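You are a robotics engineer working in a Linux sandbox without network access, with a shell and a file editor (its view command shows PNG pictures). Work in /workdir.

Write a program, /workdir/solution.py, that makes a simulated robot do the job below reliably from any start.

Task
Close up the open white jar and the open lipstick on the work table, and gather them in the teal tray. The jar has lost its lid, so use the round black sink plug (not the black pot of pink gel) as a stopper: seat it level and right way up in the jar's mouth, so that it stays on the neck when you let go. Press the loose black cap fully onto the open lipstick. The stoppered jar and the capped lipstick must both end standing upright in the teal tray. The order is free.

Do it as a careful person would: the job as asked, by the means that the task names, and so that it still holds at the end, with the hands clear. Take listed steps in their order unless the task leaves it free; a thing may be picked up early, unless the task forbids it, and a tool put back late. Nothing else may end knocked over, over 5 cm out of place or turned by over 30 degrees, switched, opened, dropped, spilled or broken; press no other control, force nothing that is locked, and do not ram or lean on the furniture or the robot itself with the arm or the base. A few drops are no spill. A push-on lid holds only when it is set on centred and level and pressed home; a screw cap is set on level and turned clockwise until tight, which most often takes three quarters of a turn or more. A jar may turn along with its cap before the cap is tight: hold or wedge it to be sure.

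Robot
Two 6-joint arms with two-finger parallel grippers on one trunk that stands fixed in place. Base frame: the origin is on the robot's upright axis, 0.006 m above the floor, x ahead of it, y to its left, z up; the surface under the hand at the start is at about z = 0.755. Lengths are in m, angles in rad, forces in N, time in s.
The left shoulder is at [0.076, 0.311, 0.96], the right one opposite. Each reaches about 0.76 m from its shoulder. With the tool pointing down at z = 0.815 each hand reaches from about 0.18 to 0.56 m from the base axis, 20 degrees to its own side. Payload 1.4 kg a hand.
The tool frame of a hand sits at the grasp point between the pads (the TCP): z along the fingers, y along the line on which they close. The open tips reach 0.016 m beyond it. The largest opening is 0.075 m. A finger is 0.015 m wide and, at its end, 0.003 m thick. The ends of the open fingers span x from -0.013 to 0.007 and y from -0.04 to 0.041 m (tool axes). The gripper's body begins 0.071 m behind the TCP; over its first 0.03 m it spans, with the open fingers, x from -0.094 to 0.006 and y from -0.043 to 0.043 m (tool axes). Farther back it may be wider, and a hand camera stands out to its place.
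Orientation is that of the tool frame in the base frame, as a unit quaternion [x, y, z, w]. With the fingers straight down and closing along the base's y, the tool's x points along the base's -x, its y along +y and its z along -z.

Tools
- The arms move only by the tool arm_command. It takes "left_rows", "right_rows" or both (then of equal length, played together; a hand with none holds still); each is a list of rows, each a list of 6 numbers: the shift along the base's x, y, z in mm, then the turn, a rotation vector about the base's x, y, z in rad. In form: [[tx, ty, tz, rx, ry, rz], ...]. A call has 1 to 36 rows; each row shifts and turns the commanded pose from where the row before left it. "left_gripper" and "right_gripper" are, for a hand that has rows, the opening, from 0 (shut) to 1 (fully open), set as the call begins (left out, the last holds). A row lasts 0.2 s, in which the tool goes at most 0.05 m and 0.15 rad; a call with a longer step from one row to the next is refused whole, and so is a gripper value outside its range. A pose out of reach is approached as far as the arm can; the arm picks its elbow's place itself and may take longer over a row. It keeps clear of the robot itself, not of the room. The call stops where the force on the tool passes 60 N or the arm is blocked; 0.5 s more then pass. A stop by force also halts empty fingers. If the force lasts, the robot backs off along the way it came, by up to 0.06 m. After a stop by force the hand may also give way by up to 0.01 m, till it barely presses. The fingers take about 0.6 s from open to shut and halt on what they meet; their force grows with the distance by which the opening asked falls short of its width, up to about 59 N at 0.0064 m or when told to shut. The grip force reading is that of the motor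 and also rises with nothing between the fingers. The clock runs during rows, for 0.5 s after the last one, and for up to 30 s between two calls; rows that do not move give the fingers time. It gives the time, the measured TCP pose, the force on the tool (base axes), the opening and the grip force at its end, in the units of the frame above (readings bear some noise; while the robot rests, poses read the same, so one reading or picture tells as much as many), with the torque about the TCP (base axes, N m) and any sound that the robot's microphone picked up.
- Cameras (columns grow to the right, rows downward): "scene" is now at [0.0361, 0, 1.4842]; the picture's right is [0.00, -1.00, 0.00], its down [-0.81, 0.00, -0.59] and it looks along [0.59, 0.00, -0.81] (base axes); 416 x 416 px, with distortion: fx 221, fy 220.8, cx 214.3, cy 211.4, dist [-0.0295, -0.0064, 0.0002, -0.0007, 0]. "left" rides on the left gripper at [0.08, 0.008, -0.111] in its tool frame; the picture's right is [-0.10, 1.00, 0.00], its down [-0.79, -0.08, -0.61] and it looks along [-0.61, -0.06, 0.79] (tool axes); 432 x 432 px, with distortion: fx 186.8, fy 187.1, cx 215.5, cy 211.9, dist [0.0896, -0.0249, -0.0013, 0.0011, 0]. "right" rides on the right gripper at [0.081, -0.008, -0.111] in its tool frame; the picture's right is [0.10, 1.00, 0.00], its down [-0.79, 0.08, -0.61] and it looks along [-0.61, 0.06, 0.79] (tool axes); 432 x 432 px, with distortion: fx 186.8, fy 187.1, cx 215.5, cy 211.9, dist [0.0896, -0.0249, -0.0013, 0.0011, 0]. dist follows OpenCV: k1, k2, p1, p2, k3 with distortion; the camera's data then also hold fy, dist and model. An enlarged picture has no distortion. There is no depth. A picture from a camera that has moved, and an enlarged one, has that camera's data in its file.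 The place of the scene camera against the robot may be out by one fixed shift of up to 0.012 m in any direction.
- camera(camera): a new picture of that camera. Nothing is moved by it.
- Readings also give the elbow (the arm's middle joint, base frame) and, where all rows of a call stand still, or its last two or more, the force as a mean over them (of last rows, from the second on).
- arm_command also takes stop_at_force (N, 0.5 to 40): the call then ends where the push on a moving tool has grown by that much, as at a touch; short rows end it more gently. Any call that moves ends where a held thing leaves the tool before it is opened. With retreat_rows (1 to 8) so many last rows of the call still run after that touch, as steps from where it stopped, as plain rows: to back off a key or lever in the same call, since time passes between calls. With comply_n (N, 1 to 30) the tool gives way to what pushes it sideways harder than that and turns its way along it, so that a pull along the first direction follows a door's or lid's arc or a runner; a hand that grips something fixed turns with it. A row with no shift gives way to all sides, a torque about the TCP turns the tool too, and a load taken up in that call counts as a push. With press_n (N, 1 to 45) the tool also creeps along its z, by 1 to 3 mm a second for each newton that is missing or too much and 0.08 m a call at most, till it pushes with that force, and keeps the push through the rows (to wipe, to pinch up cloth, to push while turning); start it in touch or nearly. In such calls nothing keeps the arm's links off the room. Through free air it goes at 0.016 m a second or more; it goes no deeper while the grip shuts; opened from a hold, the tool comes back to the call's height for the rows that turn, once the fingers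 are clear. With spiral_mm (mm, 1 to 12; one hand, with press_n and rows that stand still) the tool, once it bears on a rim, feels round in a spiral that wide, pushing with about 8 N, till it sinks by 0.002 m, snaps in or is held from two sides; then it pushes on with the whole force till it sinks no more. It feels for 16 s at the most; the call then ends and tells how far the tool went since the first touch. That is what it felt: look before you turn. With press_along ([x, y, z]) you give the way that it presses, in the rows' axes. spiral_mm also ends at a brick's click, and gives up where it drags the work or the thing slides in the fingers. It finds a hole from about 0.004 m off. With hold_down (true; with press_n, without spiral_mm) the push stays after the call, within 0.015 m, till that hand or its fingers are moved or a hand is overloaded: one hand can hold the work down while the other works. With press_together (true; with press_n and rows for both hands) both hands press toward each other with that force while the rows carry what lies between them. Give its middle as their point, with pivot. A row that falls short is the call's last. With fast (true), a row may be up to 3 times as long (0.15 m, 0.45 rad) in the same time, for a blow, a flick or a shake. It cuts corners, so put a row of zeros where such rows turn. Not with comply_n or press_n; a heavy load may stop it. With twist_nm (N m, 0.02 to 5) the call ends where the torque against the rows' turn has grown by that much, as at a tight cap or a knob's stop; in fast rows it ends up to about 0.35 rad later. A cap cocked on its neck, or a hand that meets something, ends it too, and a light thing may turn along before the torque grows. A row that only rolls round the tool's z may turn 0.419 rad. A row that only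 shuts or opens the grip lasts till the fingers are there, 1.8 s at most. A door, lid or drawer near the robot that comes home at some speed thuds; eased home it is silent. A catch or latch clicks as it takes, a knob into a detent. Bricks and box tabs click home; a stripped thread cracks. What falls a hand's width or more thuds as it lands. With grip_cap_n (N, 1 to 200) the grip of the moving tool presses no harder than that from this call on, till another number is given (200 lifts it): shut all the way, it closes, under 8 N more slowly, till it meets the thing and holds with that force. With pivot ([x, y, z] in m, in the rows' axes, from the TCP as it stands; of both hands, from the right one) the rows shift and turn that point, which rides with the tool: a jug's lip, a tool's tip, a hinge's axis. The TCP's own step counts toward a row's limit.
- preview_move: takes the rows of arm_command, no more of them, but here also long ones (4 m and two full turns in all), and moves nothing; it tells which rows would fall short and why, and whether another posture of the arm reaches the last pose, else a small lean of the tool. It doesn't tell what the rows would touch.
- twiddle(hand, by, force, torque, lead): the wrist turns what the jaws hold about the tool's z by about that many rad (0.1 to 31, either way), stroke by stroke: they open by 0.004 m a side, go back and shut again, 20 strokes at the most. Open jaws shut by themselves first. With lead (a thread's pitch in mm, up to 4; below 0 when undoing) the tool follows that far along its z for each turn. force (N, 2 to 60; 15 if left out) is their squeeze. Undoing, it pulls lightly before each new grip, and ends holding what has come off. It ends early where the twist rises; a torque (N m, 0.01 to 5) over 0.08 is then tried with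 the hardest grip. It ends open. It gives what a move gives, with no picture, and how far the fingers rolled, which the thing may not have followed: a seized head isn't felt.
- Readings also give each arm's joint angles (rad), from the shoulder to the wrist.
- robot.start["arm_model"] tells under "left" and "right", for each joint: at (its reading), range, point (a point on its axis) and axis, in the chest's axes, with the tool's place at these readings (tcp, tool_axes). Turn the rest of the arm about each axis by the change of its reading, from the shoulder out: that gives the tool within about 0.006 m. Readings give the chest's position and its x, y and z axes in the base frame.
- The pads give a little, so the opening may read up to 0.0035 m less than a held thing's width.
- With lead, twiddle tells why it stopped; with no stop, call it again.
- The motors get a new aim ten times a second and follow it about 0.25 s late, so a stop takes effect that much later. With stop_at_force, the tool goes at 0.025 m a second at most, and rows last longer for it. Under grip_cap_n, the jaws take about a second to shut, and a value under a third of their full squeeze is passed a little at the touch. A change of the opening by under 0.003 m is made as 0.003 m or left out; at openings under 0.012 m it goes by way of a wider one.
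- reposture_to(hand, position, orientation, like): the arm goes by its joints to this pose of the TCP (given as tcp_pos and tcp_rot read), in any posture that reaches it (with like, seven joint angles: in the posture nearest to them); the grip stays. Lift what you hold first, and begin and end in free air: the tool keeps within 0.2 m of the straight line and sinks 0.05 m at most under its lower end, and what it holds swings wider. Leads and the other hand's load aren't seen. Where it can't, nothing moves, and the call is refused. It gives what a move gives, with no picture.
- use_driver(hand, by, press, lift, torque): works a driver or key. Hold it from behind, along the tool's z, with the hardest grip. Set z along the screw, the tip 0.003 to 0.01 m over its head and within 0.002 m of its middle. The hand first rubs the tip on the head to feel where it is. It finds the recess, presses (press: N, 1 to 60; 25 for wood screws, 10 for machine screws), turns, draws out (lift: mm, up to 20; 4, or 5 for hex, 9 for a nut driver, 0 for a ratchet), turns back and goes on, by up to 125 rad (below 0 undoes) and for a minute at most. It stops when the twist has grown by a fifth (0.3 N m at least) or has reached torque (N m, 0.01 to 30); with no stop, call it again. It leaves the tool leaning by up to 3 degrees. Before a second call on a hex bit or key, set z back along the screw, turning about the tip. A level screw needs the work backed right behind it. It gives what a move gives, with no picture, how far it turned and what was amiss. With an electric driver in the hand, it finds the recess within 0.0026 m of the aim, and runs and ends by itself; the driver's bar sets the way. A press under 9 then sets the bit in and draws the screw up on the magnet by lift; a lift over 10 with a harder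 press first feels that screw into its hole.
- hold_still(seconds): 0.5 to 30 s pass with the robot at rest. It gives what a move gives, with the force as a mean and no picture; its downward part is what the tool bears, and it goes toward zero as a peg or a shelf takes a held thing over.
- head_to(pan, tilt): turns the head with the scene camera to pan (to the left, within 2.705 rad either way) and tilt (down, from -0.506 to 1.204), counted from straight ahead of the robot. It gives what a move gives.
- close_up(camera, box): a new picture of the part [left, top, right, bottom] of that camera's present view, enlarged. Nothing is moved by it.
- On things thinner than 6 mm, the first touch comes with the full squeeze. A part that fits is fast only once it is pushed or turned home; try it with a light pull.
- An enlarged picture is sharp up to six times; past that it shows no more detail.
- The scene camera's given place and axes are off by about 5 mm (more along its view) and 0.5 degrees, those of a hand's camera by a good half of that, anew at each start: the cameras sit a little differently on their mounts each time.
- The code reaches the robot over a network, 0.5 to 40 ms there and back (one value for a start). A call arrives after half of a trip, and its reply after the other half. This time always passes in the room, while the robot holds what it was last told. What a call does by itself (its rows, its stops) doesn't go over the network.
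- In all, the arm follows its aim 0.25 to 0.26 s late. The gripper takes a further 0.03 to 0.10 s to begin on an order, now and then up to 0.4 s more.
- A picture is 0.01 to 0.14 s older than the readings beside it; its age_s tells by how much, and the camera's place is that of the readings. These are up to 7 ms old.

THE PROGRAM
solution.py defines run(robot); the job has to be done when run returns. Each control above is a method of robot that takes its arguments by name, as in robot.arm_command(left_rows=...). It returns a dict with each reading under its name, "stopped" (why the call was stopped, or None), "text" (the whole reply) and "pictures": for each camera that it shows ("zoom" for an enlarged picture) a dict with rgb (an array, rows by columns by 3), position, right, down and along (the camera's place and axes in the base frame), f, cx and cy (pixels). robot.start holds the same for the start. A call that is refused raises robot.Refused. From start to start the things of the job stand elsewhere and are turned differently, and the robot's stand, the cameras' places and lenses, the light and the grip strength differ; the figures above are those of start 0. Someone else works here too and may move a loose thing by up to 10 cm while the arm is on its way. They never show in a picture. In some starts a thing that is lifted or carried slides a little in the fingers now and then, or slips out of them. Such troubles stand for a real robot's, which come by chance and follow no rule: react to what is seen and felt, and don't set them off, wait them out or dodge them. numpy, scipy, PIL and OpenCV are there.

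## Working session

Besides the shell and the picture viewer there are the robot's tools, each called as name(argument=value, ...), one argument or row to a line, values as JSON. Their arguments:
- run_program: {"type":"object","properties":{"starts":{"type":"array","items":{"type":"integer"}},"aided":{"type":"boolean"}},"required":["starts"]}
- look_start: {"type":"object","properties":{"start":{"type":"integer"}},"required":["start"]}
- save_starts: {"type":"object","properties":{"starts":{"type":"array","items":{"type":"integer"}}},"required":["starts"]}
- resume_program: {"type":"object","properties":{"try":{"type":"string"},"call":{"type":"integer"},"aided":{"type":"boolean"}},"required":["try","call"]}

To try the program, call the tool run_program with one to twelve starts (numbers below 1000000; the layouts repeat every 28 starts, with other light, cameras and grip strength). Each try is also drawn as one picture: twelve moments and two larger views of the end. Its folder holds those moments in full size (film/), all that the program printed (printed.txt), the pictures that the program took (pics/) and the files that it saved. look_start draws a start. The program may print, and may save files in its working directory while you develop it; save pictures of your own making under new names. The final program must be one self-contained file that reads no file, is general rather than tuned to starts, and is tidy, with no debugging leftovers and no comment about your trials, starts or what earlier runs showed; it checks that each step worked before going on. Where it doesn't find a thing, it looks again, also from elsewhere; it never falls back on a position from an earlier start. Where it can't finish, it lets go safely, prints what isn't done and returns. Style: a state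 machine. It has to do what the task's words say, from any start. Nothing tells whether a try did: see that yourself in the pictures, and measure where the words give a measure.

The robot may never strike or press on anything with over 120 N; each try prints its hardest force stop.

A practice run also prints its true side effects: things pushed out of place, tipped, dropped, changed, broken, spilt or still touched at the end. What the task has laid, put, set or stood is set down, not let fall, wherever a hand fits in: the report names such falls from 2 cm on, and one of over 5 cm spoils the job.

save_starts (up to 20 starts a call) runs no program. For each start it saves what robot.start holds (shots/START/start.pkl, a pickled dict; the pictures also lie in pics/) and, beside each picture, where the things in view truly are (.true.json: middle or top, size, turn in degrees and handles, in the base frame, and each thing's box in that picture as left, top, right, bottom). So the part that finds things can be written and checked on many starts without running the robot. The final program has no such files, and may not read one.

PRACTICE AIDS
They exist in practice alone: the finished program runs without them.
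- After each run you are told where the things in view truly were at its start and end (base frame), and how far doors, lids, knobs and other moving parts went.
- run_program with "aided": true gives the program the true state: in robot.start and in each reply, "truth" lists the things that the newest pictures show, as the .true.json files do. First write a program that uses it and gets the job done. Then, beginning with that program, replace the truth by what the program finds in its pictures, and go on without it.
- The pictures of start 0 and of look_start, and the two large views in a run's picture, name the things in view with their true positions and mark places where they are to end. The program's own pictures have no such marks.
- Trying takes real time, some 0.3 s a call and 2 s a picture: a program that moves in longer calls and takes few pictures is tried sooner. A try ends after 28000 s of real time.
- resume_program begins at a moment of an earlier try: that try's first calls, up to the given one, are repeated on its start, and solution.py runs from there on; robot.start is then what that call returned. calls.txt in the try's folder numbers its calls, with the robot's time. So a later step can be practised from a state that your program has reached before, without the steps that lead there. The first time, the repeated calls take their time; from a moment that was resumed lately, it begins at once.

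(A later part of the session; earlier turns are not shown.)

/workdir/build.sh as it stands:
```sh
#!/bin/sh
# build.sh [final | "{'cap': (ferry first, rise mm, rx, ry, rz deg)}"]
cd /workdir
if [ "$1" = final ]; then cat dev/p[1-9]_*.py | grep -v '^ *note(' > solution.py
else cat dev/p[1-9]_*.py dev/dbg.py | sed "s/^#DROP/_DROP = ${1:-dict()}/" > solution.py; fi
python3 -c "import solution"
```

run_program(
  starts=[1019,1020,1021,1022,1023,1024,1025,1026,1027],
  aided=false,
)

```text
start 1019: the program ran to its end; ended at 211 s after 289 calls; force stops 0; side effects: none; picture: runs/040_start1019/film.png
truly, at the start (base frame, m): lipstick middle [0.525, 0.25, 0.799], turned -62.0 degrees; nail remover jar middle [0.543, -0.112, 0.806], turned 59.0 degrees; teal sorting tray top [0.415, -0.061, 0.769], turned 76.0 degrees; plug middle [0.439, -0.195, 0.779], turned -138.0 degrees; sorting tray middle [0.415, -0.061, 0.776], turned 76.0 degrees; settled polish bottle middle [0.632, -0.171, 0.803], turned -90.0 degrees; settled polish bottle middle [0.633, -0.121, 0.803], turned -90.0 degrees; settled polish bottle middle [0.633, -0.071, 0.803], turned -90.0 degrees; lipstick cap middle [0.485, 0.19, 0.788], turned 90.0 degrees; badge blank middle [0.642, -0.231, 0.77], turned -90.0 degrees; painted tip bar middle [0.627, 0.369, 0.775], turned 84.0 degrees; filled resin mould middle [0.644, 0.019, 0.773], turned 98.0 degrees
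truly, at the end (base frame, m): lipstick middle [0.427, -0.019, 0.803], turned -133.0 degrees; nail remover jar middle [0.412, -0.084, 0.81], turned 78.0 degrees; teal sorting tray top [0.415, -0.06, 0.769], turned 76.0 degrees; plug middle [0.412, -0.084, 0.863], turned -120.0 degrees
truly, parts that move: electric nail file switch slides from 0 (shut) to 12 (open) mm: 0 at the start, 0 to 0 on the way, 0 at the end; remover tin lid turns from 0 (shut) to 105 (open) degrees: -0 at the start, -0 to -0 on the way, -0 at the end
done

start 1020: the program ran to its end; ended at 375 s after 397 calls; force stops 0; side effects: remover jar tipped; picture: runs/040_start1020/film.png
truly, at the start (base frame, m): lipstick middle [0.537, 0.161, 0.792], turned -21.0 degrees; nail remover jar middle [0.498, -0.077, 0.799], turned 65.0 degrees; teal sorting tray top [0.321, -0.028, 0.762], turned -126.0 degrees; plug middle [0.419, -0.144, 0.772], turned 103.0 degrees; sorting tray middle [0.321, -0.028, 0.769], turned -126.0 degrees; settled polish bottle middle [0.469, -0.25, 0.796], turned -130.0 degrees; settled polish bottle middle [0.501, -0.212, 0.796], turned -130.0 degrees; settled polish bottle middle [0.533, -0.174, 0.796], turned -130.0 degrees; badge blank middle [0.437, -0.302, 0.763], turned -130.0 degrees; badge blank middle [0.389, -0.36, 0.763], turned -130.0 degrees; remover tin lid middle [0.557, -0.299, 0.783], turned to -0.0 degrees (shut 0.0, open 105.0); badge blank middle [0.34, -0.417, 0.763], turned -130.0 degrees; filled resin mould middle [0.599, -0.112, 0.766], turned 58.0 degrees; electric nail file switch middle [0.652, -0.183, 0.787], slid to 0.0 (shut 0.0, open 0.012); silver ring middle [0.276, -0.493, 0.763], turned 50.0 degrees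; electric nail file middle [0.69, -0.135, 0.771], turned 52.0 degrees
truly, at the end (base frame, m): lipstick middle [0.295, -0.063, 0.796], turned -64.0 degrees; nail remover jar middle [1.067, 0.276, 0.027], turned -132.0 degrees; teal sorting tray top [0.318, -0.027, 0.762], turned -124.0 degrees; plug middle [0.419, -0.144, 0.772], turned 103.0 degrees; silver ring middle [0.276, -0.493, 0.763], turned 50.0 degrees; silver bangle middle [0.227, -0.55, 0.765], turned 50.0 degrees; badge blank middle [0.34, -0.417, 0.763], turned -130.0 degrees; water beaker middle [0.417, -0.574, 0.809], turned -130.0 degrees; steel cuff middle [0.179, -0.607, 0.769], turned 50.0 degrees; cleaning sponge middle [0.297, -0.63, 0.773]; badge blank middle [0.389, -0.36, 0.763], turned -130.0 degrees; ultrasonic cleaner start button middle [0.486, -0.488, 0.8], slid to -0.0 (shut 0.0, open 0.002); badge blank middle [0.437, -0.302, 0.763], turned -130.0 degrees; mobile phone middle [0.144, -0.71, 0.763], turned -130.0 degrees; settled polish bottle middle [0.469, -0.25, 0.796], turned -130.0 degrees; ultrasonic cleaner lid middle [0.582, -0.531, 0.849], turned to -0.0 degrees (shut 0.0, open 100.0)
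truly, parts that move: remover tin lid turns from 0 (shut) to 105 (open) degrees: -0 at the start, -0 to -0 on the way, -0 at the end; electric nail file switch slides from 0 (shut) to 12 (open) mm: 0 at the start, 0 to 0 on the way, 0 at the end; ultrasonic cleaner start button slides from 0 (shut) to 2 (open) mm: -0 at the start, -0 to -0 on the way, -0 at the end; ultrasonic cleaner lid turns from 0 (shut) to 100 (open) degrees: -0 at the start, -0 to -0 on the way, -0 at the end
carry: the jar slipped out of the fingers
choose: cannot find the jar; cannot find the jar
choose: cannot find the jar; cannot find the jar
choose: cannot find the jar; cannot find the jar
choose: cannot find the jar; cannot find the jar
not done: the jar is not upright in the tray
not done: the plug is not seated on the jar

start 1021: the program ran to its end; ended at 231 s after 319 calls; force stops 0; side effects: none; picture: runs/040_start1021/film.png
truly, at the start (base frame, m): lipstick middle [0.54, 0.179, 0.794], turned 26.0 degrees; nail remover jar middle [0.518, 0.03, 0.801], turned -68.0 degrees; teal sorting tray top [0.396, 0.003, 0.765], turned 82.0 degrees; plug middle [0.47, -0.136, 0.775], turned 2.0 degrees; sorting tray middle [0.396, 0.003, 0.771], turned 82.0 degrees; lipstick cap middle [0.452, 0.201, 0.783], turned 95.0 degrees; settled polish bottle middle [0.631, -0.093, 0.798], turned -85.0 degrees; settled polish bottle middle [0.626, -0.043, 0.798], turned -85.0 degrees; settled polish bottle middle [0.636, -0.143, 0.798], turned -85.0 degrees; used tip bar middle [0.596, 0.165, 0.77], turned 101.0 degrees; bare tip bar middle [0.585, 0.279, 0.77], turned 95.0 degrees; badge blank middle [0.651, -0.202, 0.765], turned -85.0 degrees; filled resin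 mould middle [0.628, 0.047, 0.768], turned 103.0 degrees; painted tip bar middle [0.574, 0.394, 0.77], turned 89.0 degrees; used tip bar middle [0.641, 0.169, 0.77], turned 104.0 degrees; badge blank middle [0.659, -0.276, 0.765], turned -85.0 degrees
truly, at the end (base frame, m): lipstick middle [0.392, -0.039, 0.798], turned 51.0 degrees; nail remover jar middle [0.405, 0.024, 0.805], turned -77.0 degrees; teal sorting tray top [0.396, 0.002, 0.765], turned 82.0 degrees; plug middle [0.403, 0.024, 0.859], turned 9.0 degrees; painted tip bar middle [0.574, 0.394, 0.77], turned 89.0 degrees
truly, parts that move: electric nail file switch slides from 0 (shut) to 12 (open) mm: 0 at the start, 0 to 0 on the way, 0 at the end; remover tin lid turns from 0 (shut) to 105 (open) degrees: -0 at the start, -0 to -0 on the way, -0 at the end
done

start 1022: the program ran to its end; ended at 229 s after 393 calls; force stops 0; side effects: none; picture: runs/040_start1022/film.png
truly, at the start (base frame, m): lipstick middle [0.444, 0.05, 0.801], turned -141.0 degrees; nail remover jar middle [0.525, -0.109, 0.808], turned 163.0 degrees; teal sorting tray top [0.382, -0.044, 0.772], turned -13.0 degrees; plug middle [0.416, -0.18, 0.782], turned -104.0 degrees; sorting tray middle [0.382, -0.044, 0.778], turned -13.0 degrees; settled polish bottle middle [0.594, -0.152, 0.805], turned -93.0 degrees; settled polish bottle middle [0.591, -0.202, 0.805], turned -93.0 degrees; settled polish bottle middle [0.588, -0.252, 0.805], turned -93.0 degrees; lipstick cap middle [0.458, 0.116, 0.79], turned 87.0 degrees; filled resin mould middle [0.609, -0.062, 0.775], turned 95.0 degrees; painted tip bar middle [0.608, 0.288, 0.777], turned 81.0 degrees; used tip bar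 middle [0.595, 0.059, 0.777], turned 93.0 degrees; badge blank middle [0.591, -0.387, 0.772], turned -93.0 degrees; remover tin lid middle [0.688, -0.237, 0.793], turned to -0.0 degrees (shut 0.0, open 105.0); electric nail file switch middle [0.694, -0.087, 0.797], slid to 0.0 (shut 0.0, open 0.012)
truly, at the end (base frame, m): lipstick middle [0.341, -0.03, 0.805], turned -131.0 degrees; nail remover jar middle [0.412, -0.046, 0.812], turned 166.0 degrees; teal sorting tray top [0.384, -0.043, 0.772], turned -13.0 degrees; plug middle [0.411, -0.047, 0.866], turned -86.0 degrees; badge blank middle [0.587, -0.462, 0.772], turned -93.0 degrees; silver ring middle [0.581, -0.562, 0.772], turned 87.0 degrees
truly, parts that move: remover tin lid turns from 0 (shut) to 105 (open) degrees: -0 at the start, -0 to -0 on the way, -0 at the end; electric nail file switch slides from 0 (shut) to 12 (open) mm: 0 at the start, 0 to 0 on the way, 0 at the end
done

start 1023: the program ran to its end; ended at 198 s after 284 calls; force stops 0; side effects: none; picture: runs/040_start1023/film.png
truly, at the start (base frame, m): lipstick middle [0.432, 0.104, 0.786], turned -111.0 degrees; nail remover jar middle [0.498, -0.082, 0.793], turned -32.0 degrees; teal sorting tray top [0.305, 0.068, 0.757], turned -85.0 degrees; plug middle [0.314, -0.122, 0.767], turned -167.0 degrees; lipstick cap middle [0.393, 0.2, 0.775], turned 95.0 degrees; sorting tray middle [0.305, 0.068, 0.763], turned -85.0 degrees; used tip bar middle [0.538, 0.163, 0.762], turned 101.0 degrees; bare tip bar middle [0.527, 0.278, 0.762], turned 95.0 degrees; used tip bar middle [0.582, 0.167, 0.762], turned 104.0 degrees; filled resin mould middle [0.569, 0.046, 0.76], turned 103.0 degrees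; settled polish bottle middle [0.567, -0.045, 0.79], turned -85.0 degrees; settled polish bottle middle [0.572, -0.095, 0.79], turned -85.0 degrees; bare tip bar middle [0.571, 0.282, 0.762], turned 98.0 degrees; settled polish bottle middle [0.577, -0.145, 0.79], turned -85.0 degrees; painted tip bar middle [0.516, 0.392, 0.762], turned 89.0 degrees; gel brush middle [0.63, 0.283, 0.758], turned 99.0 degrees
truly, at the end (base frame, m): lipstick middle [0.303, 0.11, 0.79], turned -129.0 degrees; nail remover jar middle [0.308, 0.043, 0.797], turned -14.0 degrees; teal sorting tray top [0.305, 0.068, 0.757], turned -85.0 degrees; plug middle [0.307, 0.043, 0.851], turned -146.0 degrees; painted tip bar middle [0.516, 0.392, 0.762], turned 89.0 degrees; lipstick cap middle [0.303, 0.11, 0.81], turned 49.0 degrees; painted tip bar middle [0.56, 0.396, 0.762], turned 92.0 degrees; bare tip bar middle [0.527, 0.278, 0.762], turned 95.0 degrees; bare tip bar middle [0.571, 0.282, 0.762], turned 98.0 degrees; sorting tray middle [0.305, 0.068, 0.763], turned -85.0 degrees
truly, parts that move: electric nail file switch slides from 0 (shut) to 12 (open) mm: 0 at the start, 0 to 0 on the way, 0 at the end; remover tin lid turns from 0 (shut) to 105 (open) degrees: -0 at the start, -0 to -0 on the way, -0 at the end
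done

start 1024: the program ran to its end; ended at 322 s after 461 calls; force stops 0; side effects: none; picture: runs/040_start1024/film.png
truly, at the start (base frame, m): lipstick middle [0.496, 0.033, 0.79], turned -60.0 degrees; nail remover jar middle [0.499, -0.111, 0.797], turned -141.0 degrees; teal sorting tray top [0.353, -0.012, 0.76], turned -119.0 degrees; plug middle [0.379, -0.151, 0.77], turned -74.0 degrees; lipstick cap middle [0.452, 0.152, 0.779], turned 86.0 degrees; sorting tray middle [0.353, -0.012, 0.767], turned -119.0 degrees; used tip bar middle [0.589, 0.093, 0.766], turned 92.0 degrees; bare tip bar middle [0.596, 0.208, 0.766], turned 86.0 degrees; used tip bar middle [0.634, 0.09, 0.766], turned 95.0 degrees; filled resin mould middle [0.602, -0.028, 0.764], turned 94.0 degrees; settled polish bottle middle [0.586, -0.117, 0.794], turned -94.0 degrees; settled polish bottle middle [0.583, -0.167, 0.794], turned -94.0 degrees; bare tip bar middle [0.641, 0.205, 0.766], turned 89.0 degrees; settled polish bottle middle [0.58, -0.217, 0.794], turned -94.0 degrees; painted tip bar middle [0.603, 0.323, 0.766], turned 80.0 degrees; painted tip bar middle [0.648, 0.32, 0.766], turned 83.0 degrees
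truly, at the end (base frame, m): lipstick middle [0.378, 0.024, 0.794], turned -43.0 degrees; nail remover jar middle [0.345, -0.035, 0.801], turned -152.0 degrees; teal sorting tray top [0.356, -0.013, 0.76], turned -119.0 degrees; plug middle [0.344, -0.034, 0.854], turned -73.0 degrees; badge blank middle [0.576, -0.427, 0.761], turned -94.0 degrees; silver bangle middle [0.566, -0.602, 0.763], turned 86.0 degrees; badge blank middle [0.581, -0.352, 0.761], turned -94.0 degrees
truly, parts that move: electric nail file switch slides from 0 (shut) to 12 (open) mm: 0 at the start, 0 to 0 on the way, 0 at the end; remover tin lid turns from 0 (shut) to 105 (open) degrees: -0 at the start, -0 to -0 on the way, -0 at the end
thread_cap: no clear side view of the cap
approach: the jar is not where it was
done

start 1025: the program ran to its end; ended at 206 s after 326 calls; force stops 0; side effects: none; picture: runs/040_start1025/film.png
truly, at the start (base frame, m): lipstick middle [0.387, -0.001, 0.803], turned 62.0 degrees; nail remover jar middle [0.467, -0.199, 0.81], turned -128.0 degrees; teal sorting tray top [0.321, -0.113, 0.773], turned 145.0 degrees; plug middle [0.326, -0.268, 0.783], turned -170.0 degrees; sorting tray middle [0.321, -0.113, 0.78], turned 145.0 degrees; settled polish bottle middle [0.534, -0.25, 0.807], turned -97.0 degrees; settled polish bottle middle [0.54, -0.201, 0.807], turned -97.0 degrees; settled polish bottle middle [0.529, -0.3, 0.807], turned -97.0 degrees; badge blank middle [0.531, -0.361, 0.774], turned -97.0 degrees; filled resin mould middle [0.561, -0.112, 0.777], turned 91.0 degrees; badge blank middle [0.522, -0.435, 0.774], turned -97.0 degrees; lipstick cap middle [0.423, 0.075, 0.792], turned 83.0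 degrees; remover tin lid middle [0.629, -0.292, 0.794], turned to -0.0 degrees (shut 0.0, open 105.0); polish remover tin middle [0.63, -0.292, 0.78], turned -97.0 degrees; electric nail file switch middle [0.645, -0.143, 0.798], slid to 0.0 (shut 0.0, open 0.012); used tip bar middle [0.556, 0.009, 0.779], turned 89.0 degrees
truly, at the end (base frame, m): lipstick middle [0.288, -0.089, 0.807], turned 24.0 degrees; nail remover jar middle [0.347, -0.125, 0.814], turned -120.0 degrees; teal sorting tray top [0.322, -0.113, 0.773], turned 145.0 degrees; plug middle [0.346, -0.126, 0.867], turned -158.0 degrees; badge blank middle [0.513, -0.51, 0.774], turned -97.0 degrees; badge blank middle [0.522, -0.435, 0.774], turned -97.0 degrees; silver ring middle [0.501, -0.609, 0.774], turned 83.0 degrees; badge blank middle [0.531, -0.361, 0.774], turned -97.0 degrees; settled polish bottle middle [0.529, -0.3, 0.807], turned -97.0 degrees; silver bangle middle [0.492, -0.683, 0.776], turned 83.0 degrees; lipstick cap middle [0.288, -0.089, 0.826], turned 25.0 degrees; settled polish bottle middle [0.534, -0.25, 0.807], turned -97.0 degrees; sorting tray middle [0.322, -0.113, 0.78], turned 145.0 degrees
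truly, parts that move: remover tin lid turns from 0 (shut) to 105 (open) degrees: -0 at the start, -0 to -0 on the way, -0 at the end; electric nail file switch slides from 0 (shut) to 12 (open) mm: 0 at the start, 0 to 0 on the way, 0 at the end
done

start 1026: the program ran to its end; ended at 285 s after 456 calls; force stops 0; side effects: none; picture: runs/040_start1026/film.png
truly, at the start (base frame, m): lipstick middle [0.513, 0.231, 0.794], turned -70.0 degrees; nail remover jar middle [0.508, 0.009, 0.801], turned -68.0 degrees; teal sorting tray top [0.363, 0.046, 0.765], turned 86.0 degrees; plug middle [0.489, -0.117, 0.775], turned -170.0 degrees; lipstick cap middle [0.439, 0.219, 0.783], turned 96.0 degrees; sorting tray middle [0.363, 0.046, 0.771], turned 86.0 degrees; bare tip bar middle [0.572, 0.298, 0.77], turned 96.0 degrees; used tip bar middle [0.584, 0.183, 0.77], turned 102.0 degrees; bare tip bar middle [0.617, 0.302, 0.77], turned 99.0 degrees; used tip bar middle [0.628, 0.188, 0.77], turned 105.0 degrees; painted tip bar middle [0.561, 0.412, 0.77], turned 90.0 degrees; filled resin mould middle [0.616, 0.066, 0.768], turned 104.0 degrees; settled polish bottle middle [0.615, -0.025, 0.798], turned -84.0 degrees; settled polish bottle middle [0.62, -0.074, 0.798], turned -84.0 degrees; settled polish bottle middle [0.625, -0.124, 0.798], turned -84.0 degrees; painted tip bar middle [0.605, 0.417, 0.77], turned 93.0 degrees
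truly, at the end (base frame, m): lipstick middle [0.368, 0.086, 0.798], turned -125.0 degrees; nail remover jar middle [0.362, 0.023, 0.805], turned -73.0 degrees; teal sorting tray top [0.363, 0.046, 0.765], turned 86.0 degrees; plug middle [0.362, 0.022, 0.859], turned -129.0 degrees; painted tip bar middle [0.561, 0.412, 0.77], turned 90.0 degrees; painted tip bar middle [0.605, 0.417, 0.77], turned 93.0 degrees; bare tip bar middle [0.572, 0.298, 0.77], turned 96.0 degrees
truly, parts that move: electric nail file switch slides from 0 (shut) to 12 (open) mm: 0 at the start, 0 to 0 on the way, 0 at the end; remover tin lid turns from 0 (shut) to 105 (open) degrees: -0 at the start, -0 to -0 on the way, -0 at the end
approach: the jar is not where it was
done

start 1027: the program ran to its end; ended at 408 s after 541 calls; force stops 0; side effects: none; picture: runs/040_start1027/film.png
truly, at the start (base frame, m): lipstick middle [0.449, 0.192, 0.784], turned -68.0 degrees; nail remover jar middle [0.482, -0.065, 0.791], turned 4.0 degrees; teal sorting tray top [0.335, 0.06, 0.754], turned -95.0 degrees; plug middle [0.314, -0.181, 0.764], turned -164.0 degrees; lipstick cap middle [0.394, 0.195, 0.773], turned 96.0 degrees; sorting tray middle [0.335, 0.06, 0.761], turned -95.0 degrees; bare tip bar middle [0.526, 0.275, 0.76], turned 96.0 degrees; used tip bar middle [0.538, 0.16, 0.76], turned 102.0 degrees; bare tip bar middle [0.571, 0.279, 0.76], turned 99.0 degrees; used tip bar middle [0.583, 0.165, 0.76], turned 105.0 degrees; painted tip bar middle [0.514, 0.389, 0.76], turned 90.0 degrees; settled polish bottle middle [0.576, -0.097, 0.788], turned -84.0 degrees; settled polish bottle middle [0.581, -0.147, 0.788], turned -84.0 degrees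; settled polish bottle middle [0.57, -0.047, 0.788], turned -84.0 degrees; filled resin mould middle [0.571, 0.043, 0.758], turned 104.0 degrees; painted tip bar middle [0.558, 0.394, 0.76], turned 93.0 degrees
truly, at the end (base frame, m): lipstick middle [0.348, 0.098, 0.788], turned -124.0 degrees; nail remover jar middle [0.333, 0.032, 0.795], turned 173.0 degrees; teal sorting tray top [0.335, 0.06, 0.754], turned -95.0 degrees; plug middle [0.333, 0.031, 0.848], turned -124.0 degrees; painted tip bar middle [0.514, 0.389, 0.76], turned 90.0 degrees; painted tip bar middle [0.558, 0.394, 0.76], turned 93.0 degrees; lipstick cap middle [0.348, 0.098, 0.807], turned 53.0 degrees; bare tip bar middle [0.526, 0.275, 0.76], turned 96.0 degrees
truly, parts that move: remover tin lid turns from 0 (shut) to 105 (open) degrees: -0 at the start, -0 to -0 on the way, -0 at the end; electric nail file switch slides from 0 (shut) to 12 (open) mm: 0 at the start, 0 to 0 on the way, 0 at the end
approach: the jar is not where it was
carry: the jar slipped out of the fingers
done
```

```bash
cd /workdir; cat dev/dbg.py; cat n.sh; cat dev/sum.py; for r in 039_start1010 040_start1020 040_start1027; do ls runs/$r/film | tr '\n' ' '; echo; ls runs/$r/pics | grep -c png; done
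```

```text
# ---- development only
import pickle, time, traceback
np.set_printoptions(precision=1, suppress=True, linewidth=200)
_S = dict(truth={}, n=0, t=0, log=[])
_NAMES = {'lipstick': 'lip', 'lipstick cap': 'cap', 'plug': 'plug', 'nail remover jar': 'jar', 'sorting tray': 'tray'}
_OUT = []
def note(*a):
    _OUT.append('%3d ' % _S['n'] + ' '.join('%.2f' % x if isinstance(x, float) else str(x) for x in a))
_print = print
def print(*a): note('PRINT', *a); _print('[%d]' % _S['n'], *a)
class _Spy:
    def __init__(s, r): s.r = r; s.start = r.start; s.Refused = r.Refused
    def __getattr__(s, name):
        def call(**kw):
            r = getattr(s.r, name)(**kw); _S['n'] += 1; _S['t'] = r.get('time_s', _S['t']); ch = []
            for t in r.get('truth', []):
                n = _NAMES.get(t['name'])
                if n:
                    v = (*np.round(np.array(t['centre'])*1000).astype(int).tolist(), int(t['yaw']), t['tilt'])
                    if _S['truth'].get(n) != v: ch.append('%s %d %d %d y%d t%d' % (n, *v))
                    _S['truth'][n] = v
            if ch: note('   true', ' | '.join(ch))
            if r.get('heard') or r.get('stopped'): note('   HEARD', r.get('heard'), 'STOP', r.get('stopped'), r.get('left_gripper_width'), r.get('right_gripper_width'))
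            return r
        return call
_fit = fit
def fit(views, bodies, reach=2.5*MM):
    pack = lambda p: (p.p.copy(), p.R.copy())
    e = dict(n=_S['n'], reach=reach, views=[(v.id, pack(v.pose), pack(v.mount), v.doubt) for v in views], truth=dict(_S['truth']),
             bodies=[(b.shape.name, pack(b.pose), b.doubt, abs(b.shape.points[0, 1])*2) for b in bodies])
    r = _fit(views, bodies, reach); e['out'] = [(pack(b.pose), b.match, b.support) for b in bodies]; _S['log'].append(e)
    _S['last'] = ' '.join('%s m%.2f s%.2f' % (b.shape.name[:6], b.match, b.support) for b in bodies if b.doubt is not None)
    return r
_best = best_fit
def best_fit(view, scene, body, guesses, reach):
    _best(view, scene, body, guesses, reach); _S['last'] = '%s m%.2f s%.2f' % (body.shape.name[:6], body.match, body.support)
def _wrap(cls, name, after):
    f = getattr(cls, name)
    def g(self, *a, **k):
        pre = [(x.error.copy(), x.held and x.held.pose) for x in a if isinstance(x, Arm)]
        try: r = f(self, *a, **k)
        except Setback: note(name, 'FAILED', _S.get('last')); raise
        after(self, r, pre, *a); return r
    g.__name__ = name; setattr(cls, name, g)
_U = np.repeat([1000, 1/DEG], 3)
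def _z(s, r, pre, *a): r.id = _S['n']; _S.setdefault('pics', {})[r.id] = dict(jpg=cv2.imencode('.png', r.rgb.astype(np.uint8))[1], f=r.f, cx=r.centre[0], cy=r.centre[1], tone=s.tone, cam=a[0])
_wrap(Table, 'zoom', _z)
_wrap(Table, 'sight', lambda s, r, pre, arm, *a: note('sight', arm.side, _S['last'], 'err', arm.error*_U, 'd', (arm.error-pre[0][0])*_U))
_wrap(Table, 'sight_load', lambda s, r, pre, arm: note('load', _S['last'], 'w', arm.width*1000, 'd', pre[0][1].step_to(arm.held.pose)*_U, 'tilt', arm.load.tilt/DEG))
_wrap(Table, 'sight_pair', lambda s, r, pre, arm, *a: note('pair', _S['last'], 'd', pre[0][1].step_to(arm.held.pose)*_U))
_wrap(Table, 'calibrate', lambda s, r, pre, arm: note('calib', _S['last'], arm.mount.p*1000))
_wrap(Table, 'confirm', lambda s, r, pre, *a: note('confirm', _S['last'], r and (r.pose.p*1000, round(r.pose.yaw/DEG), round(r.pose.tilt/DEG))))
def _e(s, r, pre, table, *a):
    o = [(round(np.arctan2(-p.R[0, 1], p.R[1, 1])/DEG), round(-np.arcsin(p.R[2, 0])/DEG), round(table.clearance(p, s.opening, [s.shape, s.onto][:i+1])*1000)) for i, p in enumerate((s.arm.pose if s.arm.held else table.things[s.shape].pose @ s.hold, table.pose_of(s.onto) @ s.place @ s.hold))]
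    note('ERRAND', s.shape.name, 'to', s.onto.name if s.onto else 'table%d' % round(s.place.tilt/DEG), s.arm.side, o)
    if s.post: note('post', s.post.p*1000, round(heading_of(s.post.R)/DEG))
_wrap(Errand, '__init__', _e)
for _n in ('survey', 'approach', 'take', 'carry', 'thread_cap', 'press_cap', 'set_down', 'lift', 'put_aside', 'let_go', 'recover'):
    _wrap(Job, _n, lambda s, r, pre, _n=_n: note('==', _n, 'over', _S['t']))
_DROP = {}
#DROP
_ferry = Job.ferry
def _f(s, place):
    a = s.arm; d = _DROP.pop(a.held.shape.name, None)
    if d:
        note('SABOTAGE', d)
        if d[0]: _ferry(s, place)
        a.step(np.r_[0, 0, d[1]*MM, 0, 0, 0]); a.step(np.r_[0, 0, 0, np.radians(d[2:])])
        s.robot.arm_command(**{a.side+'_rows': [[0]*6]*2, a.side+'_gripper': 1.0})
        s.robot.arm_command(**{a.side+'_rows': [[0, 0, 30, 0, 0, 0]]*3})
        a.grip(0)
    _ferry(s, place)
Job.ferry = _f
def run(robot):
    try: Job(_Spy(robot)).run()
    except Exception: print(traceback.format_exc()[-300:])
    _print('cpu %.0f' % time.process_time(), _S['truth'])
    open('notes.txt', 'w').write('\n'.join(_OUT)+'\n'); pickle.dump((_S['log'], _S.get('pics')), open('log.pkl', 'wb'))
#!/bin/sh
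# n.sh RUN from to [grep pattern]
awk -v a=$2 -v b=$3 '$1>=a && $1<=b' /workdir/runs/$1/notes.txt | grep -E "${4:-.}" | sed 's/  */ /g; s/\[ /[/g; s/array//' | cut -c1-150
"""sum.py PREFIX: one line per run: slides, hops, calls for threading, snap force, weakest sights"""
import sys,glob,re,numpy as np
for d in sorted(glob.glob('/workdir/runs/%s_start*'%sys.argv[1]),key=lambda d:int(d.split('start')[-1])):
    T=open(d+'/notes.txt').read().split('\n'); o=[]; hop=0; prev=None; lo=[]; tl=0
    for l in T:
        w=l.split()
        if len(w)<2: continue
        if w[1]=='load':
            v=np.array(re.search(r' d \[(.*?)\]',l).group(1).split(),float)
            if np.linalg.norm(v[:3])>3 or np.linalg.norm(v[3:])>5: o.append('%s:%s d%.0f/%.0f°'%(w[0],w[2],np.linalg.norm(v[:3]),np.linalg.norm(v[3:])))
        if w[1] in('load','sight','pair','confirm'):
            for m in re.finditer(r'(\w+) m([\d.]+) s([\d.]+)',l): lo.append((float(m[2])*float(m[3]),'%s:%s %s %s/%s'%(w[0],w[1][:4],m[1],m[2],m[3])))
        if w[1]=='helper': lo.append((float(w[2])*.8,'%s:helper %s'%(w[0],w[2])))
        if w[1]=='hop': hop+=1
        if w[1]=='force': o.append('hops%d F%s'%(hop,w[2])); hop=0
        if 'thread_cap over' in l: o.append('thr@'+w[0])
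        if w[1]=='ERRAND': o.append(w[-7][0].upper()+'(%s,%s)'%(w[-4].strip('),'),w[-1].strip(')]')))
        if w[1]=='true': tl=max([tl]+[int(x) for x in re.findall(r' t(\d+)',l)])
    print(d.split('start')[-1],' '.join(o),'hops%d tilt%d |'%(hop,tl),'; '.join(x[1] for x in sorted(lo)[:2]))
00_0s.png 01_20s.png 02_38s.png 03_63s.png 04_85s.png 05_109s.png 06_132s.png 07_171s.png 08_214s.png 09_272s.png 10_321s.png 11_387s.png 
173
00_0s.png 01_11s.png 02_38s.png 03_58s.png 04_84s.png 05_100s.png 06_131s.png 07_158s.png 08_201s.png 09_241s.png 10_317s.png 11_375s.png 
264
00_0s.png 01_20s.png 02_48s.png 03_69s.png 04_92s.png 05_116s.png 06_136s.png 07_179s.png 08_224s.png 09_279s.png 10_346s.png 11_408s.png 
233
```

View /workdir/runs/039_start1010/film.png

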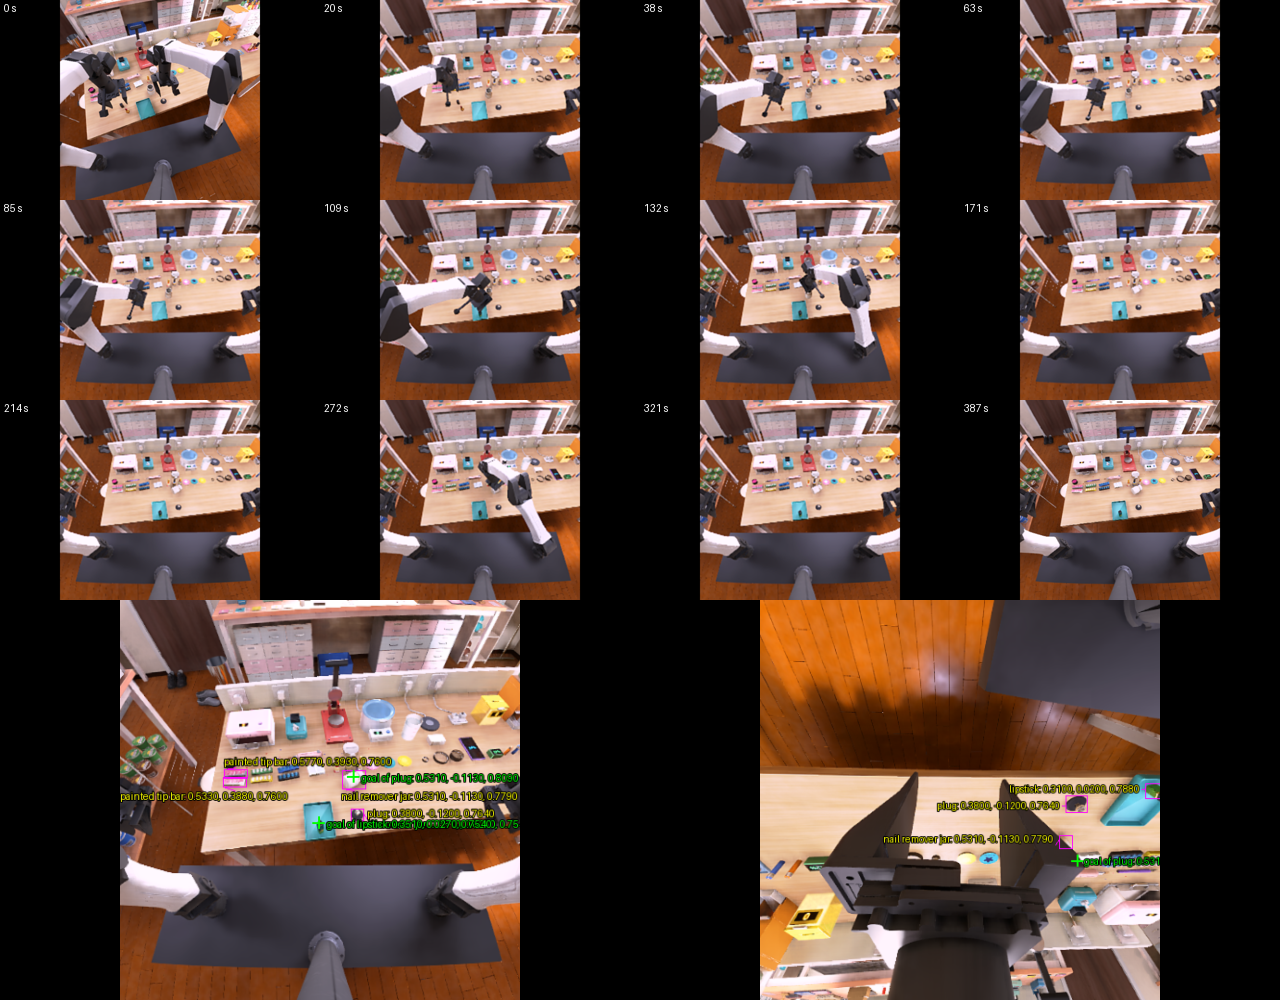

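```bash
cd /workdir && cp solution.py /tmp/final_v1.py && cp solution.py dev/final_v1.txt && ./build.sh
```

```text
(no output)
```

run_program(
  starts=[1010,1020,1027,1011,1013,1015,1017,1018],
  aided=true,
)

```text
start 1010: the program ran to its end; ended at 249 s after 364 calls; force stops 0; side effects: none; picture: runs/041_start1010/film.png
truly, at the start (base frame, m): lipstick middle [0.36, 0.157, 0.784], turned -19.0 degrees; nail remover jar middle [0.485, -0.045, 0.791], turned -9.0 degrees; teal sorting tray top [0.35, 0.028, 0.754], turned 6.0 degrees; plug middle [0.38, -0.12, 0.764], turned -36.0 degrees; lipstick cap middle [0.416, 0.192, 0.773], turned 97.0 degrees; sorting tray middle [0.35, 0.028, 0.761], turned 6.0 degrees; settled polish bottle middle [0.603, -0.097, 0.788], turned -83.0 degrees; settled polish bottle middle [0.596, -0.048, 0.788], turned -83.0 degrees; settled polish bottle middle [0.609, -0.147, 0.788], turned -83.0 degrees; used tip bar middle [0.561, 0.16, 0.76], turned 103.0 degrees; bare tip bar middle [0.547, 0.274, 0.76], turned 97.0 degrees; badge blank middle [0.626, -0.205, 0.755], turned -83.0 degrees; filled resin mould middle [0.595, 0.043, 0.758], turned 105.0 degrees; used tip bar middle [0.606, 0.165, 0.76], turned 106.0 degrees; bare tip bar middle [0.592, 0.279, 0.76], turned 100.0 degrees; badge blank middle [0.635, -0.28, 0.755], turned -83.0 degrees
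truly, at the end (base frame, m): lipstick middle [0.312, 0.022, 0.788], turned -60.0 degrees; nail remover jar middle [0.379, 0.034, 0.795], turned 38.0 degrees; teal sorting tray top [0.351, 0.028, 0.754], turned 6.0 degrees; plug middle [0.379, 0.033, 0.848], turned 2.0 degrees; painted tip bar middle [0.533, 0.388, 0.76], turned 91.0 degrees; painted tip bar middle [0.577, 0.393, 0.76], turned 94.0 degrees
truly, parts that move: remover tin lid turns from 0 (shut) to 105 (open) degrees: -0 at the start, -0 to -0 on the way, -0 at the end; electric nail file switch slides from 0 (shut) to 12 (open) mm: 0 at the start, 0 to 0 on the way, 0 at the end
[231] approach: the jar is not where it was
[364] done
cpu 27 {'lip': (312, 22, 788, -60, 0), 'jar': (379, 34, 795, 38, 0), 'plug': (379, 33, 848, 2, 0), 'tray': (351, 28, 761, 6, 0), 'cap': (312, 22, 807, 35, 0)}

start 1020: the program ran to its end; ended at 279 s after 428 calls; force stops 0; side effects: none; picture: runs/041_start1020/film.png
truly, at the start (base frame, m): lipstick middle [0.537, 0.161, 0.792], turned -21.0 degrees; nail remover jar middle [0.498, -0.077, 0.799], turned 65.0 degrees; teal sorting tray top [0.321, -0.028, 0.762], turned -126.0 degrees; plug middle [0.419, -0.144, 0.772], turned 103.0 degrees; sorting tray middle [0.321, -0.028, 0.769], turned -126.0 degrees; settled polish bottle middle [0.469, -0.25, 0.796], turned -130.0 degrees; settled polish bottle middle [0.501, -0.212, 0.796], turned -130.0 degrees; settled polish bottle middle [0.533, -0.174, 0.796], turned -130.0 degrees; badge blank middle [0.437, -0.302, 0.763], turned -130.0 degrees; badge blank middle [0.389, -0.36, 0.763], turned -130.0 degrees; remover tin lid middle [0.557, -0.299, 0.783], turned to -0.0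 degrees (shut 0.0, open 105.0); badge blank middle [0.34, -0.417, 0.763], turned -130.0 degrees; filled resin mould middle [0.599, -0.112, 0.766], turned 58.0 degrees; electric nail file switch middle [0.652, -0.183, 0.787], slid to 0.0 (shut 0.0, open 0.012); silver ring middle [0.276, -0.493, 0.763], turned 50.0 degrees; electric nail file middle [0.69, -0.135, 0.771], turned 52.0 degrees
truly, at the end (base frame, m): lipstick middle [0.297, -0.065, 0.796], turned -50.0 degrees; nail remover jar middle [0.339, -0.006, 0.803], turned 46.0 degrees; teal sorting tray top [0.322, -0.029, 0.762], turned -126.0 degrees; plug middle [0.338, -0.007, 0.856], turned 128.0 degrees; silver ring middle [0.276, -0.493, 0.763], turned 50.0 degrees; silver bangle middle [0.227, -0.55, 0.765], turned 50.0 degrees; badge blank middle [0.34, -0.417, 0.763], turned -130.0 degrees; steel cuff middle [0.179, -0.607, 0.769], turned 50.0 degrees; badge blank middle [0.389, -0.36, 0.763], turned -130.0 degrees; water beaker middle [0.417, -0.574, 0.809], turned -130.0 degrees; cleaning sponge middle [0.297, -0.63, 0.773]; ultrasonic cleaner start button middle [0.486, -0.488, 0.8], slid to -0.0 (shut 0.0, open 0.002); badge blank middle [0.437, -0.302, 0.763], turned -130.0 degrees; mobile phone middle [0.144, -0.71, 0.763], turned -130.0 degrees; settled polish bottle middle [0.469, -0.25, 0.796], turned -130.0 degrees; ultrasonic cleaner lid middle [0.582, -0.531, 0.849], turned to -0.0 degrees (shut 0.0, open 100.0)
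truly, parts that move: remover tin lid turns from 0 (shut) to 105 (open) degrees: -0 at the start, -0 to -0 on the way, -0 at the end; electric nail file switch slides from 0 (shut) to 12 (open) mm: 0 at the start, 0 to 0 on the way, 0 at the end; ultrasonic cleaner start button slides from 0 (shut) to 2 (open) mm: -0 at the start, -0 to -0 on the way, -0 at the end; ultrasonic cleaner lid turns from 0 (shut) to 100 (open) degrees: -0 at the start, -0 to -0 on the way, -0 at the end
[428] done
cpu 27 {'lip': (297, -65, 796, -50, 0), 'jar': (339, -6, 803, 46, 0), 'plug': (338, -7, 856, 128, 0), 'tray': (322, -29, 769, -126, 0), 'cap': (297, -65, 815, 39, 0)}

start 1027: the program ran to its end; ended at 275 s after 423 calls; force stops 0; side effects: none; picture: runs/041_start1027/film.png
truly, at the start (base frame, m): lipstick middle [0.449, 0.192, 0.784], turned -68.0 degrees; nail remover jar middle [0.482, -0.065, 0.791], turned 4.0 degrees; teal sorting tray top [0.335, 0.06, 0.754], turned -95.0 degrees; plug middle [0.314, -0.181, 0.764], turned -164.0 degrees; lipstick cap middle [0.394, 0.195, 0.773], turned 96.0 degrees; sorting tray middle [0.335, 0.06, 0.761], turned -95.0 degrees; bare tip bar middle [0.526, 0.275, 0.76], turned 96.0 degrees; used tip bar middle [0.538, 0.16, 0.76], turned 102.0 degrees; bare tip bar middle [0.571, 0.279, 0.76], turned 99.0 degrees; used tip bar middle [0.583, 0.165, 0.76], turned 105.0 degrees; painted tip bar middle [0.514, 0.389, 0.76], turned 90.0 degrees; settled polish bottle middle [0.576, -0.097, 0.788], turned -84.0 degrees; settled polish bottle middle [0.581, -0.147, 0.788], turned -84.0 degrees; settled polish bottle middle [0.57, -0.047, 0.788], turned -84.0 degrees; filled resin mould middle [0.571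, 0.043, 0.758], turned 104.0 degrees; painted tip bar middle [0.558, 0.394, 0.76], turned 93.0 degrees
truly, at the end (base frame, m): lipstick middle [0.339, 0.101, 0.788], turned -122.0 degrees; nail remover jar middle [0.333, 0.035, 0.795], turned 33.0 degrees; teal sorting tray top [0.335, 0.06, 0.754], turned -95.0 degrees; plug middle [0.333, 0.034, 0.848], turned -137.0 degrees; painted tip bar middle [0.514, 0.389, 0.76], turned 90.0 degrees; painted tip bar middle [0.558, 0.394, 0.76], turned 93.0 degrees; lipstick cap middle [0.339, 0.101, 0.807], turned 55.0 degrees; bare tip bar middle [0.526, 0.275, 0.76], turned 96.0 degrees
truly, parts that move: remover tin lid turns from 0 (shut) to 105 (open) degrees: -0 at the start, -0 to -0 on the way, -0 at the end; electric nail file switch slides from 0 (shut) to 12 (open) mm: 0 at the start, 0 to 0 on the way, 0 at the end
[423] done
cpu 29 {'lip': (339, 101, 788, -122, 0), 'jar': (333, 35, 795, 33, 0), 'plug': (333, 34, 848, -137, 0), 'tray': (335, 60, 761, -95, 0), 'cap': (339, 101, 807, 55, 0)}

start 1011: the program ran to its end; ended at 549 s after 1065 calls; force stops 0; side effects: none; picture: runs/041_start1011/film.png
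truly, at the start (base frame, m): lipstick middle [0.507, 0.194, 0.799], turned 12.0 degrees; nail remover jar middle [0.524, -0.029, 0.806], turned 176.0 degrees; teal sorting tray top [0.383, 0.081, 0.769], turned -61.0 degrees; plug middle [0.486, -0.111, 0.779], turned 3.0 degrees; sorting tray middle [0.383, 0.081, 0.776], turned -61.0 degrees; lipstick cap middle [0.438, 0.23, 0.788], turned 96.0 degrees; painted tip bar middle [0.558, 0.425, 0.775], turned 90.0 degrees; settled polish bottle middle [0.622, -0.061, 0.803], turned -84.0 degrees; settled polish bottle middle [0.616, -0.011, 0.803], turned -84.0 degrees; painted tip bar middle [0.602, 0.43, 0.775], turned 93.0 degrees; settled polish bottle middle [0.627, -0.111, 0.803], turned -84.0 degrees; bare tip bar middle [0.57, 0.31, 0.775], turned 96.0 degrees
truly, at the end (base frame, m): lipstick middle [0.363, 0.119, 0.803], turned 59.0 degrees; nail remover jar middle [0.401, 0.057, 0.81], turned -168.0 degrees; teal sorting tray top [0.384, 0.081, 0.769], turned -61.0 degrees; plug middle [0.401, 0.056, 0.863], turned 17.0 degrees; painted tip bar middle [0.558, 0.425, 0.775], turned 90.0 degrees; lipstick cap middle [0.363, 0.119, 0.822], turned 59.0 degrees; painted tip bar middle [0.602, 0.43, 0.775], turned 93.0 degrees; bare tip bar middle [0.57, 0.31, 0.775], turned 96.0 degrees
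truly, parts that move: electric nail file switch slides from 0 (shut) to 12 (open) mm: 0 at the start, 0 to 0 on the way, 0 at the end; remover tin lid turns from 0 (shut) to 105 (open) degrees: -0 at the start, -0 to -0 on the way, -0 at the end
[545] thread_cap: the cap does not go down into its place
[623] thread_cap: no clear side view of the cap
[1065] done
cpu 53 {'lip': (363, 119, 803, 59, 0), 'jar': (401, 57, 810, -168, 0), 'plug': (401, 56, 863, 17, 0), 'tray': (384, 81, 776, -61, 0), 'cap': (363, 119, 822, 59, 0)}

start 1013: the program ran to its end; ended at 386 s after 399 calls; force stops 0; side effects: remover jar tipped; nail remover jar was let fall 5 cm into its place; picture: runs/041_start1013/film.png
truly, at the start (base frame, m): lipstick middle [0.486, 0.23, 0.8], turned -11.0 degrees; nail remover jar middle [0.459, -0.088, 0.807], turned -173.0 degrees; teal sorting tray top [0.337, -0.005, 0.771], turned 62.0 degrees; plug middle [0.379, -0.26, 0.781], turned -22.0 degrees; sorting tray middle [0.337, -0.005, 0.777], turned 62.0 degrees; settled polish bottle middle [0.568, -0.111, 0.804], turned -95.0 degrees; settled polish bottle middle [0.563, -0.16, 0.804], turned -95.0 degrees; lipstick cap middle [0.442, 0.162, 0.789], turned 85.0 degrees; settled polish bottle middle [0.559, -0.21, 0.804], turned -95.0 degrees; filled resin mould middle [0.586, -0.022, 0.774], turned 93.0 degrees; badge blank middle [0.563, -0.271, 0.771], turned -95.0 degrees; used tip bar middle [0.577, 0.099, 0.776], turned 91.0 degrees; painted tip bar middle [0.598, 0.328, 0.776], turned 79.0 degrees; badge blank middle [0.556, -0.346, 0.771], turned -95.0 degrees
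truly, at the end (base frame, m): lipstick middle [0.351, 0.037, 0.804], turned -50.0 degrees; nail remover jar middle [0.295, -0.026, 0.799], turned -133.0 degrees; teal sorting tray top [0.322, 0.001, 0.771], turned 58.0 degrees; plug middle [0.379, -0.26, 0.781], turned -22.0 degrees; silver ring middle [0.54, -0.52, 0.771], turned 85.0 degrees; badge blank middle [0.55, -0.42, 0.771], turned -95.0 degrees; silver bangle middle [0.534, -0.595, 0.773], turned 85.0 degrees; badge blank middle [0.556, -0.346, 0.771], turned -95.0 degrees; steel cuff middle [0.527, -0.669, 0.777], turned 85.0 degrees
truly, parts that move: electric nail file switch slides from 0 (shut) to 12 (open) mm: 0 at the start, 0 to 0 on the way, 0 at the end; remover tin lid turns from 0 (shut) to 105 (open) degrees: -0 at the start, -0 to -0 on the way, -0 at the end
[173] approach: the jar is not where it was
[209] carry: the jar slipped out of the fingers
[253] choose: cannot find the jar; cannot find the jar
[288] choose: cannot find the jar; cannot find the jar
[326] choose: cannot find the jar; cannot find the jar
[361] choose: cannot find the jar; cannot find the jar
[399] not done: the jar is not upright in the tray
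[399] not done: the plug is not seated on the jar
cpu 167 {'lip': (351, 37, 804, -50, 0), 'jar': (295, -26, 799, -133, 91), 'plug': (379, -260, 781, -22, 0), 'tray': (322, 1, 777, 58, 0), 'cap': (351, 37, 824, 43, 0)}

start 1015: the program ran to its end; ended at 339 s after 461 calls; force stops 0; side effects: none; picture: runs/041_start1015/film.png
truly, at the start (base frame, m): lipstick middle [0.39, 0.167, 0.79], turned 145.0 degrees; nail remover jar middle [0.526, -0.107, 0.797], turned -90.0 degrees; teal sorting tray top [0.39, 0.007, 0.76], turned 96.0 degrees; plug middle [0.411, -0.204, 0.77], turned 16.0 degrees; sorting tray middle [0.39, 0.007, 0.767], turned 96.0 degrees; settled polish bottle middle [0.602, -0.123, 0.794], turned -86.0 degrees; settled polish bottle middle [0.598, -0.073, 0.794], turned -86.0 degrees; settled polish bottle middle [0.606, -0.173, 0.794], turned -86.0 degrees; painted tip bar middle [0.556, 0.365, 0.766], turned 88.0 degrees; lipstick cap middle [0.43, 0.175, 0.779], turned 94.0 degrees; filled resin mould middle [0.602, 0.017, 0.764], turned 102.0 degrees; badge blank middle [0.62, -0.232, 0.761], turned -86.0 degrees; painted tip bar middle [0.601, 0.368, 0.766], turned 91.0 degrees; bare tip bar middle [0.564, 0.25, 0.766], turned 94.0 degrees; badge blank middle [0.625, -0.307, 0.761], turned -86.0 degrees; used tip bar middle [0.573, 0.135, 0.766], turned 100.0 degrees
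truly, at the end (base frame, m): lipstick middle [0.392, 0.044, 0.794], turned 141.0 degrees; nail remover jar middle [0.394, -0.018, 0.801], turned -38.0 degrees; teal sorting tray top [0.389, 0.006, 0.76], turned 96.0 degrees; plug middle [0.394, -0.019, 0.854], turned 97.0 degrees; painted tip bar middle [0.556, 0.365, 0.766], turned 88.0 degrees
truly, parts that move: remover tin lid turns from 0 (shut) to 105 (open) degrees: -0 at the start, -0 to -0 on the way, -0 at the end; electric nail file switch slides from 0 (shut) to 12 (open) mm: 0 at the start, 0 to 0 on the way, 0 at the end
[268] set_down: the jar does not go down into its place
[392] carry: the plug slipped out of the fingers
[461] done
cpu 33 {'lip': (392, 44, 794, 141, 0), 'jar': (394, -18, 801, -38, 0), 'plug': (394, -19, 854, 97, 0), 'tray': (389, 6, 767, 96, 0), 'cap': (392, 44, 813, 51, 0)}

start 1017: the program ran to its end; ended at 370 s after 530 calls; force stops 0; side effects: none; picture: runs/041_start1017/film.png
truly, at the start (base frame, m): lipstick middle [0.515, 0.175, 0.797], turned -178.0 degrees; nail remover jar middle [0.528, 0.018, 0.804], turned -158.0 degrees; teal sorting tray top [0.411, 0.026, 0.767], turned 89.0 degrees; plug middle [0.487, -0.151, 0.777], turned 147.0 degrees; sorting tray middle [0.411, 0.026, 0.774], turned 89.0 degrees; lipstick cap middle [0.455, 0.184, 0.786], turned 93.0 degrees; settled polish bottle middle [0.619, -0.067, 0.801], turned -87.0 degrees; settled polish bottle middle [0.622, -0.117, 0.801], turned -87.0 degrees; painted tip bar middle [0.585, 0.372, 0.773], turned 87.0 degrees; settled polish bottle middle [0.625, -0.167, 0.801], turned -87.0 degrees; filled resin mould middle [0.624, 0.023, 0.771], turned 101.0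 degrees; used tip bar middle [0.597, 0.142, 0.773], turned 99.0 degrees
truly, at the end (base frame, m): lipstick middle [0.411, 0.068, 0.801], turned 120.0 degrees; nail remover jar middle [0.414, -0.002, 0.808], turned -148.0 degrees; teal sorting tray top [0.411, 0.026, 0.767], turned 89.0 degrees; plug middle [0.413, -0.002, 0.861], turned 145.0 degrees; painted tip bar middle [0.585, 0.372, 0.773], turned 87.0 degrees
truly, parts that move: electric nail file switch slides from 0 (shut) to 12 (open) mm: 0 at the start, 0 to 0 on the way, 0 at the end; remover tin lid turns from 0 (shut) to 105 (open) degrees: -0 at the start, -0 to -0 on the way, -0 at the end
[232] set_down: the capped lipstick does not go down into its place
[377] set_down: the tray is not where it was
[530] done
cpu 34 {'lip': (411, 68, 801, 120, 0), 'jar': (414, -2, 808, -148, 0), 'plug': (413, -2, 861, 145, 0), 'tray': (411, 26, 774, 89, 0), 'cap': (411, 68, 820, 29, 0)}

start 1018: the program ran to its end; ended at 256 s after 377 calls; force stops 0; side effects: none; picture: runs/041_start1018/film.png
truly, at the start (base frame, m): lipstick middle [0.498, 0.168, 0.796], turned -41.0 degrees; nail remover jar middle [0.508, -0.102, 0.803], turned -97.0 degrees; teal sorting tray top [0.374, -0.019, 0.767], turned 124.0 degrees; plug middle [0.34, -0.168, 0.777], turned -127.0 degrees; sorting tray middle [0.374, -0.019, 0.773], turned 124.0 degrees; lipstick cap middle [0.458, 0.126, 0.785], turned 89.0 degrees; painted tip bar middle [0.599, 0.304, 0.772], turned 83.0 degrees; settled polish bottle middle [0.605, -0.136, 0.8], turned -91.0 degrees; settled polish bottle middle [0.604, -0.186, 0.8], turned -91.0 degrees; settled polish bottle middle [0.604, -0.236, 0.8], turned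 -91.0 degrees; filled resin mould middle [0.616, -0.046, 0.77], turned 97.0 degrees
truly, at the end (base frame, m): lipstick middle [0.351, 0.014, 0.8], turned -40.0 degrees; nail remover jar middle [0.393, -0.038, 0.807], turned -78.0 degrees; teal sorting tray top [0.375, -0.019, 0.767], turned 124.0 degrees; plug middle [0.392, -0.038, 0.861], turned -93.0 degrees
truly, parts that move: electric nail file switch slides from 0 (shut) to 12 (open) mm: 0 at the start, 0 to 0 on the way, 0 at the end; remover tin lid turns from 0 (shut) to 105 (open) degrees: -0 at the start, -0 to -0 on the way, -0 at the end
[247] approach: the jar is not where it was
[377] done
cpu 30 {'lip': (351, 14, 800, -40, 0), 'jar': (393, -38, 807, -78, 0), 'plug': (392, -38, 861, -93, 0), 'tray': (375, -19, 773, 124, 0), 'cap': (351, 14, 820, 49, 0)}
```

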